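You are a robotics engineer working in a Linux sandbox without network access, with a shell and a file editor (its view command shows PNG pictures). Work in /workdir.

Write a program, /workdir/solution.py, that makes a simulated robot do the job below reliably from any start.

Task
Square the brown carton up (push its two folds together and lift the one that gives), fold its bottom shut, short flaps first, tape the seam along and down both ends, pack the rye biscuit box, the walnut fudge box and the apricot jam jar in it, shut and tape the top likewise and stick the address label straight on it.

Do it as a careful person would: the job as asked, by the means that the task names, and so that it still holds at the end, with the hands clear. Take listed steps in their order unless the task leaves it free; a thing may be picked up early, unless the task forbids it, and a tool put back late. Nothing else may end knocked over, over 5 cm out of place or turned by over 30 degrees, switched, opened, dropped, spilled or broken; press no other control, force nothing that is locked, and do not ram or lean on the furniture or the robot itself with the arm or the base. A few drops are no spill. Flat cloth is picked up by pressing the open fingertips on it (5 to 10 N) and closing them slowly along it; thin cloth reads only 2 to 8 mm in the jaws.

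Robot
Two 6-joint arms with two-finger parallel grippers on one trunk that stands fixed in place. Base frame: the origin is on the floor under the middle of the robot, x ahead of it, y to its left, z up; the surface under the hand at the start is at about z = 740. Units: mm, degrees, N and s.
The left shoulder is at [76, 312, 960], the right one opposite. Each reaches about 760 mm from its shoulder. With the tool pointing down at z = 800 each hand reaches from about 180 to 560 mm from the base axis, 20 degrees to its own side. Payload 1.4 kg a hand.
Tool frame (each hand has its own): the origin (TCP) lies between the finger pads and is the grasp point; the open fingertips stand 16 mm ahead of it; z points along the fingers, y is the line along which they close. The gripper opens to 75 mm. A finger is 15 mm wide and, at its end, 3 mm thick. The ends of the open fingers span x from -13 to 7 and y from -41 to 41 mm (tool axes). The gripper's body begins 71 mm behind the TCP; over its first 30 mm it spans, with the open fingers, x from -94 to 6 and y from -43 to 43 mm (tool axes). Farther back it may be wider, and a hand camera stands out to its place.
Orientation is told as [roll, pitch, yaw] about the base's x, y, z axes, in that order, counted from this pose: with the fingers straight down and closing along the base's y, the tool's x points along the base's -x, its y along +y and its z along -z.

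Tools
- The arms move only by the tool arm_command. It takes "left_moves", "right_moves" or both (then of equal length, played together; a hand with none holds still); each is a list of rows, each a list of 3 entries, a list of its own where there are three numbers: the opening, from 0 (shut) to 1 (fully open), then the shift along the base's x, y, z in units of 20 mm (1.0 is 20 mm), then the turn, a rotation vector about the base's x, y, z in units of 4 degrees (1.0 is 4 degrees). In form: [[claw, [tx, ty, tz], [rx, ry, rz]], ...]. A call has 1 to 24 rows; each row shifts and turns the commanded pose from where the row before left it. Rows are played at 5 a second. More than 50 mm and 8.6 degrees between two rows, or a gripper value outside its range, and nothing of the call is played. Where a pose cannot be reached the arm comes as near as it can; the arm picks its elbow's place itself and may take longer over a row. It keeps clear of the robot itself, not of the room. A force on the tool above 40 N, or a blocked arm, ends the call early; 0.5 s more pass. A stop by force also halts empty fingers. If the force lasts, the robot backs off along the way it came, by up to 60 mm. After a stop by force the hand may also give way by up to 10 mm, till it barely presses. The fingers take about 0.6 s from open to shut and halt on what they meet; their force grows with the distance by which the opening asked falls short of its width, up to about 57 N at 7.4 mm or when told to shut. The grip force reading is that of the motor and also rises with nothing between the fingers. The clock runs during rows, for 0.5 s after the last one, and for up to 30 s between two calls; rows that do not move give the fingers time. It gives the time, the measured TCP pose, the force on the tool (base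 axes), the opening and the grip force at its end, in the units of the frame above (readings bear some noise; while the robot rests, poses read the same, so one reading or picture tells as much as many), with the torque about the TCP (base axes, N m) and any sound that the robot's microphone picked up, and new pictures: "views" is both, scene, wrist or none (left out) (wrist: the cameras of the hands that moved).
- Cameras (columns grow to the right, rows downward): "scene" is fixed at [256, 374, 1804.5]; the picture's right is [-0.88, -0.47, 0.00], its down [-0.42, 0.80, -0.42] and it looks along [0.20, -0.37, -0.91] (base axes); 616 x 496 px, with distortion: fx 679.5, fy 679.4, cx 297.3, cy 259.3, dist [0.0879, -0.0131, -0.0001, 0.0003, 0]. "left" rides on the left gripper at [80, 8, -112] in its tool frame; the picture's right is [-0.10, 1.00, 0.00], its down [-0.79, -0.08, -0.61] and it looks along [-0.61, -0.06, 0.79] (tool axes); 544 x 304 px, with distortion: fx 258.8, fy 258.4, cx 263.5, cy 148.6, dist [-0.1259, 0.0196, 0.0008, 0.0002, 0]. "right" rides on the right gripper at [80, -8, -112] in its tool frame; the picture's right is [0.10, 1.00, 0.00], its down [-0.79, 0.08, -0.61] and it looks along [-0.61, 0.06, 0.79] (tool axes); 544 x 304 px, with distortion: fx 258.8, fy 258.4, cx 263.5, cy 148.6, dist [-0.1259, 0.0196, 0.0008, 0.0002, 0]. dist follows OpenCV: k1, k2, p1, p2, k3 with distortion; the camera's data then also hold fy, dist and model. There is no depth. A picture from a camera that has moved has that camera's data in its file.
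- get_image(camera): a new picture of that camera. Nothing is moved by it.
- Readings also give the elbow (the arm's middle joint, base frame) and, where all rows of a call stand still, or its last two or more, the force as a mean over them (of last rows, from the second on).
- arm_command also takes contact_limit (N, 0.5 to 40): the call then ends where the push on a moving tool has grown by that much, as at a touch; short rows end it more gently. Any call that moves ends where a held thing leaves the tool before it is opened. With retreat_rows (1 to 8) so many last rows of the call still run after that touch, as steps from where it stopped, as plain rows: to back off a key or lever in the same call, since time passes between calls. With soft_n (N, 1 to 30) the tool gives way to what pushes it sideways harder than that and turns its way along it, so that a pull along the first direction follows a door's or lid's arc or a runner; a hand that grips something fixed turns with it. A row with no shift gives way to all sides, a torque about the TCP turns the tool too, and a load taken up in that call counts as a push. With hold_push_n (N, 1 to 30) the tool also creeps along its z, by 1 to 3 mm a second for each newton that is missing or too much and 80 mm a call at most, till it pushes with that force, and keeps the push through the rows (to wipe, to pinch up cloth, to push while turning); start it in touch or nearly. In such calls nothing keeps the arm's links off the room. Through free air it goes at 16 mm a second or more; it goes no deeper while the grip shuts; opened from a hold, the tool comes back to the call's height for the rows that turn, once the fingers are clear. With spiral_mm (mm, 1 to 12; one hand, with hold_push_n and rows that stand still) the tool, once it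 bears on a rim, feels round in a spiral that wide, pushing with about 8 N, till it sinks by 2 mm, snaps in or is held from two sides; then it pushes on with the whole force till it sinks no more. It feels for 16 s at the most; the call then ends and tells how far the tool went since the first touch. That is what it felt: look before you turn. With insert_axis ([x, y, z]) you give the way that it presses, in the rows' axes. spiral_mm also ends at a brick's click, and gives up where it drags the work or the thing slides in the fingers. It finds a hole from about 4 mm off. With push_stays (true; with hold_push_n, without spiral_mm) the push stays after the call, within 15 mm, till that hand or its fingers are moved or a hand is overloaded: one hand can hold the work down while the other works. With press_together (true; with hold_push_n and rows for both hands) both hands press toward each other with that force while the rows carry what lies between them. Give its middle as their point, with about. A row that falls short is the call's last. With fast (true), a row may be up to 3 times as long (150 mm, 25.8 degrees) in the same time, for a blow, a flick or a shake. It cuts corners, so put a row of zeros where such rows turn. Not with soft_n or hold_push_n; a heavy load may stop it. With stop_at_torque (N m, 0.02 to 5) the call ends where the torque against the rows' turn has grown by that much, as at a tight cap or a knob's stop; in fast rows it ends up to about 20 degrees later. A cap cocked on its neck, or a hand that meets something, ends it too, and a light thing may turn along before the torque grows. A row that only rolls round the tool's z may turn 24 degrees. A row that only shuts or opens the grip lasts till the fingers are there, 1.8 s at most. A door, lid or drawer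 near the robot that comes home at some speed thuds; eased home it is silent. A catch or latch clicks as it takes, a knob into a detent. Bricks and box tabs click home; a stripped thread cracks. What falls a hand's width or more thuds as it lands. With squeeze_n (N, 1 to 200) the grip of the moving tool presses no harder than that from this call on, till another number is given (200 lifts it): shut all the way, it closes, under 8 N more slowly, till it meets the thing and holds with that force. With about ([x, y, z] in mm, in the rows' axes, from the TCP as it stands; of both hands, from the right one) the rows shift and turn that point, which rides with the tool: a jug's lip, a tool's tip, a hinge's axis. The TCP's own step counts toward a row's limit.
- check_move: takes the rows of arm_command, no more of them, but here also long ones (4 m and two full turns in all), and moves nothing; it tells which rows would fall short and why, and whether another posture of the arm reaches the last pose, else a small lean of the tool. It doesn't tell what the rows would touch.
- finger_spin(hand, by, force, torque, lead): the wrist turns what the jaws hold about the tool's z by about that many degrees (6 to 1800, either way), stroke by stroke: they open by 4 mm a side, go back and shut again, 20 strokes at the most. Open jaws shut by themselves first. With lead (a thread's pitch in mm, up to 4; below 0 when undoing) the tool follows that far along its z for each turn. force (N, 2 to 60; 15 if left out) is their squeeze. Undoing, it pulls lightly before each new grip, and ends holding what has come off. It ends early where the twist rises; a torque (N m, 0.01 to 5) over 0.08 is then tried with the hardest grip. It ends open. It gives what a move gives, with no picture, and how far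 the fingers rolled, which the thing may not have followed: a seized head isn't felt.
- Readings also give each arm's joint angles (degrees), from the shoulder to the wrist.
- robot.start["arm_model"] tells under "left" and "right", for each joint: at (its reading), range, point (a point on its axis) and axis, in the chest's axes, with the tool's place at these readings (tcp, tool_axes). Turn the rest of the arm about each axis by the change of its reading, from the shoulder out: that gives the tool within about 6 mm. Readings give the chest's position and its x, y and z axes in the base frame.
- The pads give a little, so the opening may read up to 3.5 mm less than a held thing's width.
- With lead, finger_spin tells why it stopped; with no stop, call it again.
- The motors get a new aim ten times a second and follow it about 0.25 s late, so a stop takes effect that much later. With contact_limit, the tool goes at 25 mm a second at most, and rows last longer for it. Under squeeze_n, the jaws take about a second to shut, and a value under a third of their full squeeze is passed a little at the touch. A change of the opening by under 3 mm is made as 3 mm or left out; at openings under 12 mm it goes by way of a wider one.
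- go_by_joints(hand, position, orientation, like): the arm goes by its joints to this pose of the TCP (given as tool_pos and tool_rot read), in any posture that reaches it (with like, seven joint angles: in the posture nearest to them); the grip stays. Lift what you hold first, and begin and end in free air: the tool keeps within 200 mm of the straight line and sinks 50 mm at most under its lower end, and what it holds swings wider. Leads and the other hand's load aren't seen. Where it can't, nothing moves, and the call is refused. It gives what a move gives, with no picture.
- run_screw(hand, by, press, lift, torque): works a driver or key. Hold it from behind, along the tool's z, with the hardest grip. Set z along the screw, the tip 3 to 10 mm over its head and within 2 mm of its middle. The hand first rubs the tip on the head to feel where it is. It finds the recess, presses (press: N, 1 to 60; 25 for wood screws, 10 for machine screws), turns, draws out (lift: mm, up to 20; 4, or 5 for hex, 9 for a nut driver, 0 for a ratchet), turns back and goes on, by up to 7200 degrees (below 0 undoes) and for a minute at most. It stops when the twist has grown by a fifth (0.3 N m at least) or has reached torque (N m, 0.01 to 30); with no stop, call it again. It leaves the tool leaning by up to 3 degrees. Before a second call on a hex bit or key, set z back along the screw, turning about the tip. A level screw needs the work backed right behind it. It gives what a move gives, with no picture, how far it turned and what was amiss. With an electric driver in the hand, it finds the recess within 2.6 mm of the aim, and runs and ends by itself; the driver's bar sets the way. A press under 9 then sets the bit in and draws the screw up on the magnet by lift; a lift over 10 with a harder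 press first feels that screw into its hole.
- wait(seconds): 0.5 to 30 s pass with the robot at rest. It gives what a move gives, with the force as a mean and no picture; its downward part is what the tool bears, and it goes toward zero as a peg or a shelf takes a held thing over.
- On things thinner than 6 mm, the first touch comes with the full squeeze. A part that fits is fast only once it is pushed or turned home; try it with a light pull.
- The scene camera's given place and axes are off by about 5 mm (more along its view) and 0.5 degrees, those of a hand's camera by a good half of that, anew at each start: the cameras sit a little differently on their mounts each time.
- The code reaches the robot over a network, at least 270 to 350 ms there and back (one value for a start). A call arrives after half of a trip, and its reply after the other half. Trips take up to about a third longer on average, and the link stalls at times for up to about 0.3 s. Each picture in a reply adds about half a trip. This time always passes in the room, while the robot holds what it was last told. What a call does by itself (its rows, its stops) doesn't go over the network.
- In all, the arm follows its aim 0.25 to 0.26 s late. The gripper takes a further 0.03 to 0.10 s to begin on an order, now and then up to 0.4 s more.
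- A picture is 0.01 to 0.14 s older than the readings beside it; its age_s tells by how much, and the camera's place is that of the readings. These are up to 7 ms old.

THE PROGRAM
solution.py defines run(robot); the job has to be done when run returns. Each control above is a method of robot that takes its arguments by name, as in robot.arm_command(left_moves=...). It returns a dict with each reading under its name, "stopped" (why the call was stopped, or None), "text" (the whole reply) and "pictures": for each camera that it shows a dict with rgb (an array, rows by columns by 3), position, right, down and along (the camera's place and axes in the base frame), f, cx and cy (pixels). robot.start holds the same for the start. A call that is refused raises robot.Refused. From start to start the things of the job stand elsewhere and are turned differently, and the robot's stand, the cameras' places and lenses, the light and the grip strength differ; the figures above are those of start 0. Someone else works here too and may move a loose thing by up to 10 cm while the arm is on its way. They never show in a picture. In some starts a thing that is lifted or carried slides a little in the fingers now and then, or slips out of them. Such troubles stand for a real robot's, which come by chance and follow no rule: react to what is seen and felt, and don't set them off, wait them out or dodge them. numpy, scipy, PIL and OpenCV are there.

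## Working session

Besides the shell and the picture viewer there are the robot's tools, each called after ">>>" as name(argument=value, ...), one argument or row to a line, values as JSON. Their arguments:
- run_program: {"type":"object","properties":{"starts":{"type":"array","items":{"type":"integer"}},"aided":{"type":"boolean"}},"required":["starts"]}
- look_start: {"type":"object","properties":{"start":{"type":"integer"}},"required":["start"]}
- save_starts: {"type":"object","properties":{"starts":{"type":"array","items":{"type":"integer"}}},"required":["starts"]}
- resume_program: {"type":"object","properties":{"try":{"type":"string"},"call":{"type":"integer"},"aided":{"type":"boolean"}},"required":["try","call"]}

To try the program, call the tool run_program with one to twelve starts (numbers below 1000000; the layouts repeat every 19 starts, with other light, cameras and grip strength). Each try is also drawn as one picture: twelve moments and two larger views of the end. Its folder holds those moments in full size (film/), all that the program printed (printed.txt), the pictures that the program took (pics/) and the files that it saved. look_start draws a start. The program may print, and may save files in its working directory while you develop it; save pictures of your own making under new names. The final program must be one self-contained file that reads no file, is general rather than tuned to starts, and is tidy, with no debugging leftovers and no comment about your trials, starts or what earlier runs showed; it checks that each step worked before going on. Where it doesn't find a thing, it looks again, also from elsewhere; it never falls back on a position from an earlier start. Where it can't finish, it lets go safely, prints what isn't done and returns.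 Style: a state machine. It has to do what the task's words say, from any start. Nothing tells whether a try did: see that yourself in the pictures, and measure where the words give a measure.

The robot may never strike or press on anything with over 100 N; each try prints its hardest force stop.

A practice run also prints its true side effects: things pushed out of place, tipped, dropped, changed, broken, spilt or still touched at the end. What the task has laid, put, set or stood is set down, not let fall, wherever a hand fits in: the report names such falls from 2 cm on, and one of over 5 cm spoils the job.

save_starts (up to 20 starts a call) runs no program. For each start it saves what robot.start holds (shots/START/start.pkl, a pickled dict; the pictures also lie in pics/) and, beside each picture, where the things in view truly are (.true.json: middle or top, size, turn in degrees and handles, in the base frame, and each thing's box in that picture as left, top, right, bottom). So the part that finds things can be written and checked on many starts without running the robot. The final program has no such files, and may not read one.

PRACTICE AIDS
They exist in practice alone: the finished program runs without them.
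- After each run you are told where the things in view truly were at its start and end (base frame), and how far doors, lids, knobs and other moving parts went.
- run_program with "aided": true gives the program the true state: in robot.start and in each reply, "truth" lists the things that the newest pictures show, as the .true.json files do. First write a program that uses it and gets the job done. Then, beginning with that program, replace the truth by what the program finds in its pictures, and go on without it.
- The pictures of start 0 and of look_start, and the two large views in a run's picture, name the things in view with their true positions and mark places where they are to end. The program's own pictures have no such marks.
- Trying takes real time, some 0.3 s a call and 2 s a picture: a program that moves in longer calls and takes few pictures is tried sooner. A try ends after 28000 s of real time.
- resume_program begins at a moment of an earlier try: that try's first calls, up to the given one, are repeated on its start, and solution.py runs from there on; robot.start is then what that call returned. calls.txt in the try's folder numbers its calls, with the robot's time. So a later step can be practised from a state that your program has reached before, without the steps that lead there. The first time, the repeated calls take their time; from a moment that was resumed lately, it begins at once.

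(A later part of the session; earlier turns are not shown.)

>>> resume_program(
  try="123_start7",
  call=435,
  aided=true,
)

```text
start 7: the program ran to its end; ended at 1088 s after 112 calls; force stops 0; side effects: none; picture: runs/124_start7/film.png
truly, at the start (base frame, mm): brown carton middle [359.0, 25.0, 742.0], turned -90.0 degrees; rye biscuit box middle [400.0, 240.0, 760.0], turned -90.0 degrees; brown carton inside top [312.0, 25.0, 818.0], turned -90.0 degrees; walnut fudge box middle [305.0, 212.0, 758.0], turned -80.0 degrees; apricot jam jar middle [495.0, 230.0, 765.0], turned -90.0 degrees; address label middle [485.0, -320.0, 815.0], turned -90.0 degrees; brown carton back wall middle [359.0, -125.0, 751.0], turned to 178.0 degrees (shut 90.0, open 0.0); brown carton back bottom flap middle [268.0, -125.0, 751.0], turned to 0.0 degrees (shut 90.0, open 0.0); brown carton back top flap middle [451.0, -125.0, 751.0], turned to 0.0 degrees (shut 90.0, open 0.0); brown carton front bottom flap middle [268.0, 25.0, 742.0], turned to 0.0 degrees (shut 90.0, open 0.0); brown carton left wall middle [359.0, 50.0, 748.0], turned to 2.0 degrees (shut 90.0, open 0.0); brown carton left bottom flap middle [272.0, 50.0, 748.0], turned to 0.0 degrees (shut 90.0, open 0.0); brown carton left top flap middle [447.0, 50.0, 748.0], turned to 0.0 degrees (shut 90.0, open 0.0); brown carton front top flap middle [451.0, 25.0, 742.0], turned to 0.0 degrees (shut 90.0, open 0.0); label feeder middle [515.0, -320.0, 777.0], turned -90.0 degrees; red tape gun middle [386.0, -455.0, 769.0], turned 0.0 degrees
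truly, at the end (base frame, mm): brown carton middle [443.0, -35.0, 795.0], turned 154.0 degrees; address label middle [485.0, -320.0, 815.0], turned -90.0 degrees; brown carton front top flap middle [460.0, -1.0, 848.0], turned to 90.3 degrees (shut 90.0, open 0.0); brown carton right top flap middle [422.0, 59.0, 844.0], turned to 90.0 degrees (shut 90.0, open 0.0); brown carton back top flap middle [500.0, 66.0, 848.0], turned to 90.3 degrees (shut 90.0, open 0.0); brown carton left top flap middle [538.0, 6.0, 844.0], turned to 90.0 degrees (shut 90.0, open 0.0); brown carton right wall middle [389.0, 78.0, 795.0], turned to 92.3 degrees (shut 90.0, open 0.0); brown carton back wall middle [517.0, 100.0, 795.0], turned to 87.7 degrees (shut 90.0, open 0.0); brown carton left wall middle [571.0, -13.0, 795.0], turned to 92.3 degrees (shut 90.0, open 0.0); label feeder middle [515.0, -320.0, 777.0], turned -90.0 degrees; parcel leaflet middle [705.0, -70.0, 873.0], turned -90.0 degrees; red tape gun middle [367.0, -466.0, 769.0], turned 37.0 degrees
truly, parts that move: brown carton back wall turns from 90 (shut) to 0 (open) degrees: 178 at the start, 87.6 to 178 on the way, 87.7 at the end; brown carton back bottom flap turns from 90 (shut) to 0 (open) degrees: 0 at the start, 0 to 90 on the way, 90 at the end; brown carton back top flap turns from 90 (shut) to 0 (open) degrees: 0 at the start, -8.9 to 90.5 on the way, 90.3 at the end; brown carton front bottom flap turns from 90 (shut) to 0 (open) degrees: 0 at the start, 0 to 90.1 on the way, 90 at the end; brown carton left wall turns from 90 (shut) to 0 (open) degrees: 2 at the start, 2 to 92.4 on the way, 92.3 at the end; brown carton left bottom flap turns from 90 (shut) to 0 (open) degrees: 0 at the start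, 0 to 89.7 on the way, 89.7 at the end; brown carton left top flap turns from 90 (shut) to 0 (open) degrees: 0 at the start, -10 to 104.8 on the way, 90 at the end; brown carton front top flap turns from 90 (shut) to 0 (open) degrees: 0 at the start, -11.6 to 90.4 on the way, 90.3 at the end
 [439] look top ok true(472,36,151,-2,99,99,-9,-11) err(-9,1,1,0,-1,-2,-1,10) s77/121 l55/143
 [475] look top ok true(472,35,151,-2,90,90,53,90) err(-5,1,0,1,0,0,-1,0) s52/75 l122/223
== 481 fetch_gun top (67s)
 [484] look gun ok true(361,-470,36) err(-5,-1,2) r47/73 s21/50
== 491 tape top (86s)
 [498] slip (5,-3,-6) l10/29  ## box(-6,2,0,-2,90,90,90,90) roller(-136,-2,20) off(11,6,0) ax(0,0)
   [506] ['heard: snap, rip']
   [528] ['heard: snap']
== 533 put_gun_down top (168s)
== 541 check_seam top (183s)
 [547] look top ok true(479,32,154,-2,90,90,90,90) err(-7,3,0,-1,0,0,-10,-3) s68/164 r92/200 l127/219
== 547 take_label top (190s)
== 547 done top (190s)
```

```bash
cd /workdir; wc -l src/*.py; cat solution.py; cat dev/stub.py; ls dev | head -100
```

```text
   463 src/a_arms.py
   511 src/b_eyes.py
   269 src/c_poses.py
   801 src/d_job.py
  2044 total
import sys; sys.path.insert(0,'/workdir/dev')
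from harness import *
def run(robot): Dev(robot,spy=('pack','tape','fold_short','fold_long')).run(most=16)
import sys; sys.path.insert(0,'/workdir/dev')
from harness import *
def run(robot): Dev(robot,spy=('tape','turn_over')).run(most=50)
__pycache__
cal1.py
cal2.py
cal3.py
cam.py
camerr.py
col.py
colr.py
crop.py
dr.sh
dry.py
e.py
ed.py
fake.py
film.py
fitk.py
flap.py
fold.py
gs.py
gun.py
harness.py
kin.py
lay.pkl
lay.py
layouts.py
lib.py
mklay.py
p.py
pinch.py
plan.py
probe.py
ro.py
see.py
sheet.py
sq.py
srch.py
stub.py
t.py
t1.py
tab.py
tab2.py
turn.py
x1.py
x2.py
x3.py
x4.py
x_fold.py
y1.py
y10.py
y11.py
y12.py
y13.py
y14.py
y2.py
y3.py
y4.py
y5.py
y6.py
y7.py
y8.py
y9.py
z.py
```

```bash
cd /workdir; cat src/a_arms.py
```

```text
"""Square a carton up, shut and tape it, pack it and label it, with two arms.

Lengths are in mm, angles in degrees, forces in N. The parts, in order: geometry,
the arms, the cameras, what is known of the room, and the job as a state machine.
"""
from collections import Counter, namedtuple
from itertools import product

import cv2
import numpy as np
from scipy.ndimage import gaussian_filter1d
from scipy.sparse.csgraph import dijkstra
from scipy.spatial.transform import Rotation


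class Trouble(Exception):
    """A step did not work."""


class Blocked(Trouble):
    """An arm met something."""


# ---------------------------------------------------------------- geometry

X, Y, Z = np.eye(3)
DOWN = np.diag([-1., 1., -1.])
TABLE = 740.

# aim: where the tool is to be once the joints have given way, if that is not p.
Pose = namedtuple('Pose', 'p R grip aim', defaults=(None, None, None))
Block = namedtuple('Block', 'mid axes half stuff')


def vec(*values):
    return np.array(values, float)


def norm(v):
    return np.linalg.norm(v, axis=-1)


def unit(v):
    return np.asarray(v, float) / norm(v)


def at_most(v, length):
    return v * min(1, length / max(norm(v), 1e-9))


def sin(angle):
    return np.sin(np.radians(angle))


def cos(angle):
    return np.cos(np.radians(angle))


def atan2(y, x):
    return np.degrees(np.arctan2(y, x))


def wrap(angle, period=360):
    return (angle + period / 2) % period - period / 2


def ramp(x, zero, one):
    return np.clip((x - zero) / (one - zero), 0, 1)


def turn(rotvec):
    return cv2.Rodrigues(np.radians(rotvec).astype(float))[0]


def turn_of(R):
    return np.degrees(Rotation.from_matrix(R).as_rotvec())


def rot(axis, angle):
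    return turn(unit(axis) * angle)


def heading(azimuth, dip=0):
    return vec(cos(azimuth) * cos(dip), sin(azimuth) * cos(dip), -sin(dip))


def frame(z, y=None, x=None):
    """Axes with the given z, and y or x as near to the given one as can be."""
    z = unit(z)
    if y is None:
        y = np.cross(z, x)
    y = unit(y - z * (y @ z))
    return np.column_stack([np.cross(y, z), y, z])


def block(mid, size, stuff='other', axes=np.eye(3)):
    return Block(np.asarray(mid, float), axes, np.asarray(size, float) / 2, stuff)


def drum(mid, radius, height, stuff):
    return [block(mid, (1.966 * radius, .526 * radius, height), stuff, rot(Z, t)) for t in range(0, 180, 30)]


def sheet(corner, u, v, thickness=3.5):
    normal = unit(np.cross(u, v))
    axes = np.column_stack([unit(u), unit(v), normal])
    return block(corner + (u + v) / 2, (norm(u), norm(v), thickness), 'card', axes)


def moved(blocks, p, R):
    return [Block(p + R @ b.mid, R @ b.axes, b.half, b.stuff) for b in blocks]


def stacked(blocks):
    return [np.array([b[i] for b in blocks]) for i in range(3)]


def scatter(blocks):
    """Points all over the blocks' middle planes."""
    grid = np.array(list(product(np.linspace(-1, 1, 7), np.linspace(-1, 1, 5), [0])))
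    return np.vstack([b.mid + (grid * b.half) @ b.axes.T for b in blocks])


def distances(points, blocks):
    """From each point to the nearest block; below zero inside it."""
    mid, axes, half = stacked(blocks)
    local = points @ axes.transpose(1, 0, 2).reshape(3, -1) - np.einsum('bi,bij->bj', mid, axes).ravel()
    out = np.abs(local.reshape(points.shape[:-1] + (-1, 3))) - half
    return (norm(np.maximum(out, 0)) + np.minimum(out.max(-1), 0)).min(-1)


# ---------------------------------------------------------------- the arms

HANDS = ('left', 'right')
SIDE = {'left': 1, 'right': -1}
OTHER = {'left': 'right', 'right': 'left'}
LIMITS = np.array([[-148, 173], [-88, 118], [2, 175], [-88, 88], [2, 178], [-118, 118]], float)
STIFFNESS = vec(300, 280, 300, 15, 14, 11)  # N m per radian
UPPER_ARM, FOREARM, ELBOW_BEND = 264., np.hypot(245, 60), atan2(60, 245)
OPENING = 75.
FINGER_BALLS = 16
PLATFORM = block((-80, 0, 435), (450, 860, 870))
# The robot keeps its arms this far from its platform and mast.
BODY = [block((-63, 0, 440), (484, 860, 880)), block((-60, 0, 1300), (150, 150, 900))]


def solve(hand, p, R):
    """Joint angles for a pose, and by how many degrees they stay inside their limits."""
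    side = SIDE[hand]
    wrist = p - 166.3 * R[:, 2] - 44 * R[:, 0] - (60, 300 * side, 960)
    swivel = atan2(wrist[1], wrist[0])
    local = rot(Z, -swivel) @ R
    yaw = atan2(local[1, 2], np.hypot(local[0, 2], local[2, 2]))
    pitch = atan2(-local[2, 2], local[0, 2])
    rest = (rot(Y, pitch) @ rot(Z, yaw)).T @ local
    out, up = norm(wrist[:2]) - 20 - 74 * cos(pitch), wrist[2] + 74 * sin(pitch)
    span = max(np.hypot(out, up), 20)
    shoulder, elbow = np.degrees(np.arccos(np.clip([
        (UPPER_ARM ** 2 + span ** 2 - FOREARM ** 2) / (2 * UPPER_ARM * span),
        (UPPER_ARM ** 2 + FOREARM ** 2 - span ** 2) / (2 * UPPER_ARM * FOREARM)], -1, 1)))
    lift = 90 - atan2(up, out) - shoulder
    fore = lift + 90 - elbow + ELBOW_BEND
    roll = atan2(rest[2, 1], rest[1, 1])
    q = vec(-side * swivel, lift, 90 + fore - lift, pitch - fore, 90 + side * yaw, -side * roll)
    slack = min((q - LIMITS[:, 0]).min(), (LIMITS[:, 1] - q).min(), .6 * (UPPER_ARM + FOREARM - span))
    return q, slack


def slack(hand, pose):
    return solve(hand, pose.p, pose.R)[1]


def chain(hand, q):
    """For rows of joint angles: the TCP, the tool's axes, and a point and the axis of each joint."""
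    side = SIDE[hand]
    q = np.atleast_2d(q) - (0, 0, 90, 0, 90, 0)
    links = (((0, 0, 0), -side * Z), ((20, 0, 0), Y), ((0, 0, 264), Y),
             ((245, 0, 60), Y), ((74, 0, 0), side * Z), ((0, 0, 0), -side * X))
    at, R, points, axes = vec(60, 300 * side, 960), np.tile(np.eye(3), (len(q), 1, 1)), [], []
    for angles, (step, axis) in zip(q.T, links):
        at = at + R @ vec(*step)
        points.append(at)
        axes.append(R @ axis)
        R = R @ Rotation.from_rotvec(np.radians(angles)[:, None] * axis).as_matrix()
    R = R @ rot(Y, 90)
    return at + R @ vec(44, 0, 166.3), R, np.stack(points, 1), np.stack(axes, 1)


def pose_of(hand, q):
    p, R = chain(hand, q)[:2]
    return Pose(p[0], R[0])


def offset_pose(hand, pose, offsets):
    return pose_of(hand, solve(hand, pose.p, pose.R)[0] + offsets)


def within_limits(hand, pose):
    """The pose, tilted about its TCP as far as the wrist's limits call for."""
    for _ in range(4):
        q = solve(hand, pose.p, pose.R)[0]
        allowed = np.clip(q, LIMITS[:, 0] + 1.5, LIMITS[:, 1] - 1.5)
        if np.abs(allowed - q)[3:].max() > .3:
            pose = pose._replace(R=pose_of(hand, allowed).R)
    return pose


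def pushing(hand, pose, *loads):
    """What to command so that the soft joints leave the tool at pose while it exerts loads (force, point)."""
    q = solve(hand, pose.p, pose.R)[0]
    points, axes = (part[0] for part in chain(hand, q)[2:])
    torque = sum((np.cross(at - points, force) * axes).sum(1) for force, at in loads) / 1000
    return pose_of(hand, q + np.degrees(torque / STIFFNESS))._replace(grip=pose.grip, aim=pose.p)


def tip_corner(R, along, grip=0):
    """The corner of the fingertips that leads along that direction, in tool axes."""
    local = R.T @ along
    return vec(7 if local[0] > 0 else -13, (3 + grip * OPENING / 2) * np.sign(local[1]), 16)


def balls(hand, q, grip, load=()):
    """Middles and radii of balls that cover the arm, for rows of joint angles."""
    half = grip * OPENING / 2
    finger = ((-3, 2, 9, 9), (-6, 4, -6, 13), (-28, 4, -10, 11), (-8, 7, -28, 15), (-48, 6, -30, 14),
              (-10, 9, -54, 17), (-42, 9, -54, 17), (-76, 9, -54, 17))
    tool = [(x, s * (half + y), z, r) for x, y, z, r in finger for s in (1, -1)]
    tool += [(x, y, -80, 19) for x in (-78, -44, -10) for y in (-29, 0, 29)]
    tool += [(-80, 0, -106, 20), (-44, 0, -115, 35), (-44, 0, -150, 35)]
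    tool += [(x, 8 * SIDE[hand], -112, r) for x, r in ((10, 11), (32, 11), (54, 11), (80, 21))]
    tool = np.array(tool + list(load), float)
    p, R, points, _ = chain(hand, q)
    middles, radii = [p[:, None] + tool[:, :3] @ R.transpose(0, 2, 1)], list(tool[:, 3])
    for a, b, count, radius in ((4, 3, 3, 37), (3, 2, 7, 36), (2, 1, 7, 38)):
        along = np.linspace(0, 1, count)[:, None]
        middles.append(points[:, a, None] + (points[:, b, None] - points[:, a, None]) * along)
        radii += [radius] * count
    return np.concatenate(middles, 1), np.array(radii)


def gaps(balls_a, balls_b):
    """For each row and each of the first balls, how far it is from the nearest of the second."""
    (a, radii_a), (b, radii_b) = balls_a, balls_b
    squares = (a ** 2).sum(-1)[..., None] + (b ** 2).sum(-1)[:, None] - 2 * a @ b.transpose(0, 2, 1)
    return (np.sqrt(np.maximum(squares, 0)) - radii_b).min(-1) - radii_a


def room(steps, blocks, load=(), enough=25):
    """The least that the arms have to spare over steps of poses, to their limits, the blocks and each other.

    The load is the right hand's.
    """
    least, covers = enough, {}
    for hand in HANDS:
        rows = [i for i, step in enumerate(steps) if hand in step]
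        if rows:
            q, spare = zip(*(solve(hand, *steps[i][hand][:2]) for i in rows))
            grip = max(steps[i][hand].grip or 0 for i in rows)
            middles, radii = balls(hand, np.array(q), grip, load if hand == 'right' else ())
            covers[hand] = (np.array(rows), middles, radii)
            least = min(least, 2 * min(spare), (distances(middles, blocks + BODY) - radii).min(),
                        (middles[..., 2] - radii)[:, FINGER_BALLS:].min() - TABLE)
    if len(covers) == 2:
        _, *both = np.intersect1d(covers['left'][0], covers['right'][0], return_indices=True)
        if len(both[0]):
            pair = [(middles[rows, FINGER_BALLS:], radii[FINGER_BALLS:])
                    for rows, (_, middles, radii) in zip(both, covers.values())]
            least = min(least, gaps(*pair).min())
    return least


def arm_blocks(hand, pose, pad):
    """The arm as the cameras see it; the fingers and their base come first."""
    blocks = []
    for s in (1, -1):
        for z, back in ((8, -20), (-8, -38), (-24, -58), (-40, -80), (-60, -95)):
            thick = 3 + (24 - z) * .27
            mid = ((back + 7) / 2, s * (pose.grip * OPENING + thick) / 2, z)
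            blocks.append(block(mid, vec(7 - back, thick, 18) + pad))
    blocks += [block((-44, 0, -82), vec(104, 96, 30) + pad), block((-44, 0, -150), vec(66, 66, 120) + pad),
               block((35, 8 * SIDE[hand], -112), vec(120, 24, 26) + pad)]
    blocks = moved(blocks, pose.p, pose.R)
    points = chain(hand, solve(hand, pose.p, pose.R)[0])[2][0]
    for a, b in zip(points[1:4], points[2:5]):
        axes = frame(b - a, y=np.cross(b - a, Z) + 1e-6)
        blocks.append(block((a + b) / 2, vec(80, 90, norm(b - a) + 50) + pad, axes=axes))
    return blocks


class Arms:
    """Both arms, in true poses: the joints' offsets are taken out of readings and commands."""

    def __init__(self, robot):
        self.robot = robot
        self.reply = robot.start
        self.offsets = {hand: np.zeros(6) for hand in HANDS}
        self.trim = {hand: np.zeros(3) for hand in HANDS}
        self.load = {hand: () for hand in HANDS}
        self.sent = {hand: self.reading(hand) for hand in HANDS}
        self.heard = ''
        self.random = np.random.default_rng(0)

    def gap(self, hand):
        return self.reply[hand + '_finger_gap']

    def force(self, hand):
        return vec(*self.reply[hand + '_ft_force'])

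    def reading(self, hand):
        R = Rotation.from_euler('xyz', self.reply[hand + '_tool_rot'], degrees=True).as_matrix() @ DOWN
        return Pose(vec(*self.reply[hand + '_tool_pos']), R, float(np.clip(self.gap(hand) / OPENING, 0, 1)))

    def pose(self, hand):
        reading = self.reading(hand)
        return offset_pose(hand, reading, self.offsets[hand])._replace(grip=reading.grip)

    def goal(self, hand):
        return offset_pose(hand, self.sent[hand], self.offsets[hand])._replace(grip=self.sent[hand].grip)

    def wait(self, seconds):
        self.reply = self.robot.wait(seconds=seconds)

    def play(self, tracks, **options):
        """Plays one pose a row for each hand; tells whether a touch that was asked for ended it."""
        count = max(map(len, tracks.values()))
        for first in range(0, count, 24):
            moves, sent = {}, dict(self.sent)
            for hand, track in tracks.items():
                rows = moves[hand + '_moves'] = []
                for i in range(first, min(first + 24, count)):
                    pose = track[min(i, len(track) - 1)]
                    new = within_limits(hand, offset_pose(hand, pose, -self.offsets[hand]))._replace(grip=float(pose.grip))
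                    shift, swing = at_most(new.p - sent[hand].p, 49), at_most(turn_of(new.R @ sent[hand].R.T), 8.5)
                    rows.append([new.grip, (shift / 20).tolist(), (swing / 4).tolist()])
                    sent[hand] = Pose(sent[hand].p + shift, turn(swing) @ sent[hand].R, new.grip)
            self.reply = self.robot.arm_command(**moves, **options)
            self.sent = sent
            text, stopped = self.reply['text'], self.reply['stopped']
            self.heard += ' '.join(line for line in text.split('\n') if 'heard' in line)
            for hand in tracks:
                if stopped or 'hand out of reach' in text:
                    self.sent[hand] = self.reading(hand)._replace(grip=sent[hand].grip)
            if stopped and 'contact_limit' in options:
                return True
            if stopped:
                raise Blocked(str(stopped))
        return False

    def move(self, step=30, swing=7, rest=0, learn=0, **given):
        """Goes straight through the poses given for each hand, both in step.

        learn is the share of the last pose's miss that is added to the moves that follow.
        """
        ways = {hand: given.pop(hand) for hand in HANDS if hand in given}
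        ways = {hand: way if isinstance(way, list) else [way] for hand, way in ways.items()}
        now = {hand: self.goal(hand) for hand in ways}
        tracks = {hand: [] for hand in ways}
        for k in range(max(map(len, ways.values()))):
            to = {}
            for hand, way in ways.items():
                p, R, grip, _ = way[min(k, len(way) - 1)]
                to[hand] = Pose(now[hand].p if p is None else p + self.trim[hand],
                                now[hand].R if R is None else R, now[hand].grip if grip is None else grip)
            turns = {hand: turn_of(to[hand].R @ now[hand].R.T) for hand in ways}
            need = max(max(norm(to[hand].p - now[hand].p) / step, norm(turns[hand]) / swing) for hand in ways)
            count = max(int(np.ceil(need - .01)), 1)
            for hand in ways:
                for part in np.arange(1, count + 1) / count:
                    p = now[hand].p + (to[hand].p - now[hand].p) * part
                    tracks[hand].append(Pose(p, turn(turns[hand] * part) @ now[hand].R, to[hand].grip))
            now = to
        touched = self.play({hand: track + track[-1:] * rest for hand, track in tracks.items()}, **given)
        if learn and not touched:
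            for hand, way in ways.items():
                self.correct(hand, way[-1], learn)
        return touched

    def together(self, steps, **options):
        return self.move(**{hand: [step[hand] for step in steps] for hand in steps[0]}, **options)

    def correct(self, hand, pose, share):
        if pose.p is not None:
            miss = (pose.p if pose.aim is None else pose.aim) - self.pose(hand).p
            self.trim[hand] = at_most(self.trim[hand] + share * miss, 16)

    def untrim(self, *hands):
        for hand in hands or HANDS:
            self.trim[hand] = np.zeros(3)

    def shift(self, hand, by, grip=None, **options):
        return self.move(**{hand: Pose(self.goal(hand).p - self.trim[hand] + by, None, grip)}, **options)

    def jaws(self, hand, grip, **options):
        self.move(**{hand: Pose(None, None, grip)}, rest=2, **options)

    def clearance(self, hand, q, grip, blocks):
        """For rows of joint angles, how far each of the arm's balls is from the blocks and the other arm."""
        middles, radii = mine = balls(hand, q, grip, self.load[hand])
        other = self.pose(OTHER[hand])
        theirs = balls(OTHER[hand], solve(OTHER[hand], other.p, other.R)[0], other.grip, self.load[OTHER[hand]])
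        things = np.minimum(distances(middles, blocks + BODY), middles[..., 2] - TABLE) - radii
        return np.minimum(things, gaps(mine, theirs))

    def route(self, hand, start, end, blocks):
        """Joint angles to pass through on a way that keeps clear of everything."""
        grip = max(start.grip, end.grip)
        ends = np.array([solve(hand, pose.p, pose.R)[0] for pose in (start, end)])
        at_ends = self.clearance(hand, ends, grip, blocks)
        weights = vec(6, 6, 5, 4, 3.5, 2)

        def free(q, margin):
            away = norm((q[:, None] - ends) * weights)[..., None]
            need = np.minimum((at_ends - 3 + .12 * away).min(1), margin)
            return (self.clearance(hand, q, grip, blocks) >= need).all(1)

        def between(a, b):
            return np.linspace(a, b, int(norm((b - a) * weights) / 14) + 2)

        nodes = list(ends)
        for pose in (start, end):
            for by in (Z * 45, Z * 110, -pose.R[:, 2] * 45, -pose.R[:, 2] * 100):
                nodes.append(np.clip(solve(hand, pose.p + by, pose.R)[0], LIMITS[:, 0] + 3, LIMITS[:, 1] - 3))
        for margin, spread in ((22, 8), (20, 16), (14, 28), (8, 20), (2, 35)):
            line = ends[0] + (ends[1] - ends[0]) * self.random.uniform(-.1, 1.1, (90, 1))
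            drawn = line + self.random.normal(size=(90, 6)) * spread + vec(0, -.6, 0, 0, 0, 0) * spread
            drawn = np.vstack([nodes[2:], np.clip(drawn, LIMITS[:, 0] + 3, LIMITS[:, 1] - 3)])
            graph = np.vstack([ends, drawn[free(drawn, margin)]])
            cost, tried = norm((graph[:, None] - graph) * weights) + 15, set()
            for _ in range(120):
                length, before = dijkstra(cost, indices=1, return_predecessors=True)
                if not np.isfinite(length[0]):
                    break
                way = [0]
                while way[-1] != 1:
                    way.append(before[way[-1]])
                for a, b in zip(way, way[1:]):
                    if (a, b) not in tried and not free(between(graph[a], graph[b]), margin).all():
                        cost[a, b] = cost[b, a] = 0
                        break
                    tried.add((a, b))
                else:
                    return graph[way]
        raise Trouble(f'the {hand} arm finds no free way')

    def travel(self, hand, pose, blocks, step=35):
        """Goes to a pose through free air, round the blocks, and notes by how much it missed."""
        start = self.goal(hand)
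        pose = within_limits(hand, pose)._replace(grip=start.grip if pose.grip is None else pose.grip)
        if slack(hand, pose) < 0:
            raise Trouble(f'the {hand} arm cannot reach its place')
        way = self.route(hand, start, pose, blocks)
        p, R = chain(hand, np.vstack([np.linspace(a, b, 100) for a, b in zip(way, way[1:])]))[:2]
        moves, swings = norm(np.diff(p, axis=0)), norm(turn_of(R[1:] @ R[:-1].transpose(0, 2, 1)))
        gone = np.cumsum(np.maximum(moves, 3 * swings))
        pace = np.minimum(1, .4 + np.minimum(gone, gone[-1] - gone) / 120)
        rows = np.cumsum(np.maximum(moves / step, swings / 7.5) / pace)
        picks = np.searchsorted(rows, np.linspace(0, rows[-1], int(rows[-1]) + 2)[1:-1])
        track = [Pose(p[i], R[i], pose.grip) for i in (*picks, -1)]
        self.untrim(hand)
        self.play({hand: track})
        self.correct(hand, pose, .9)
```

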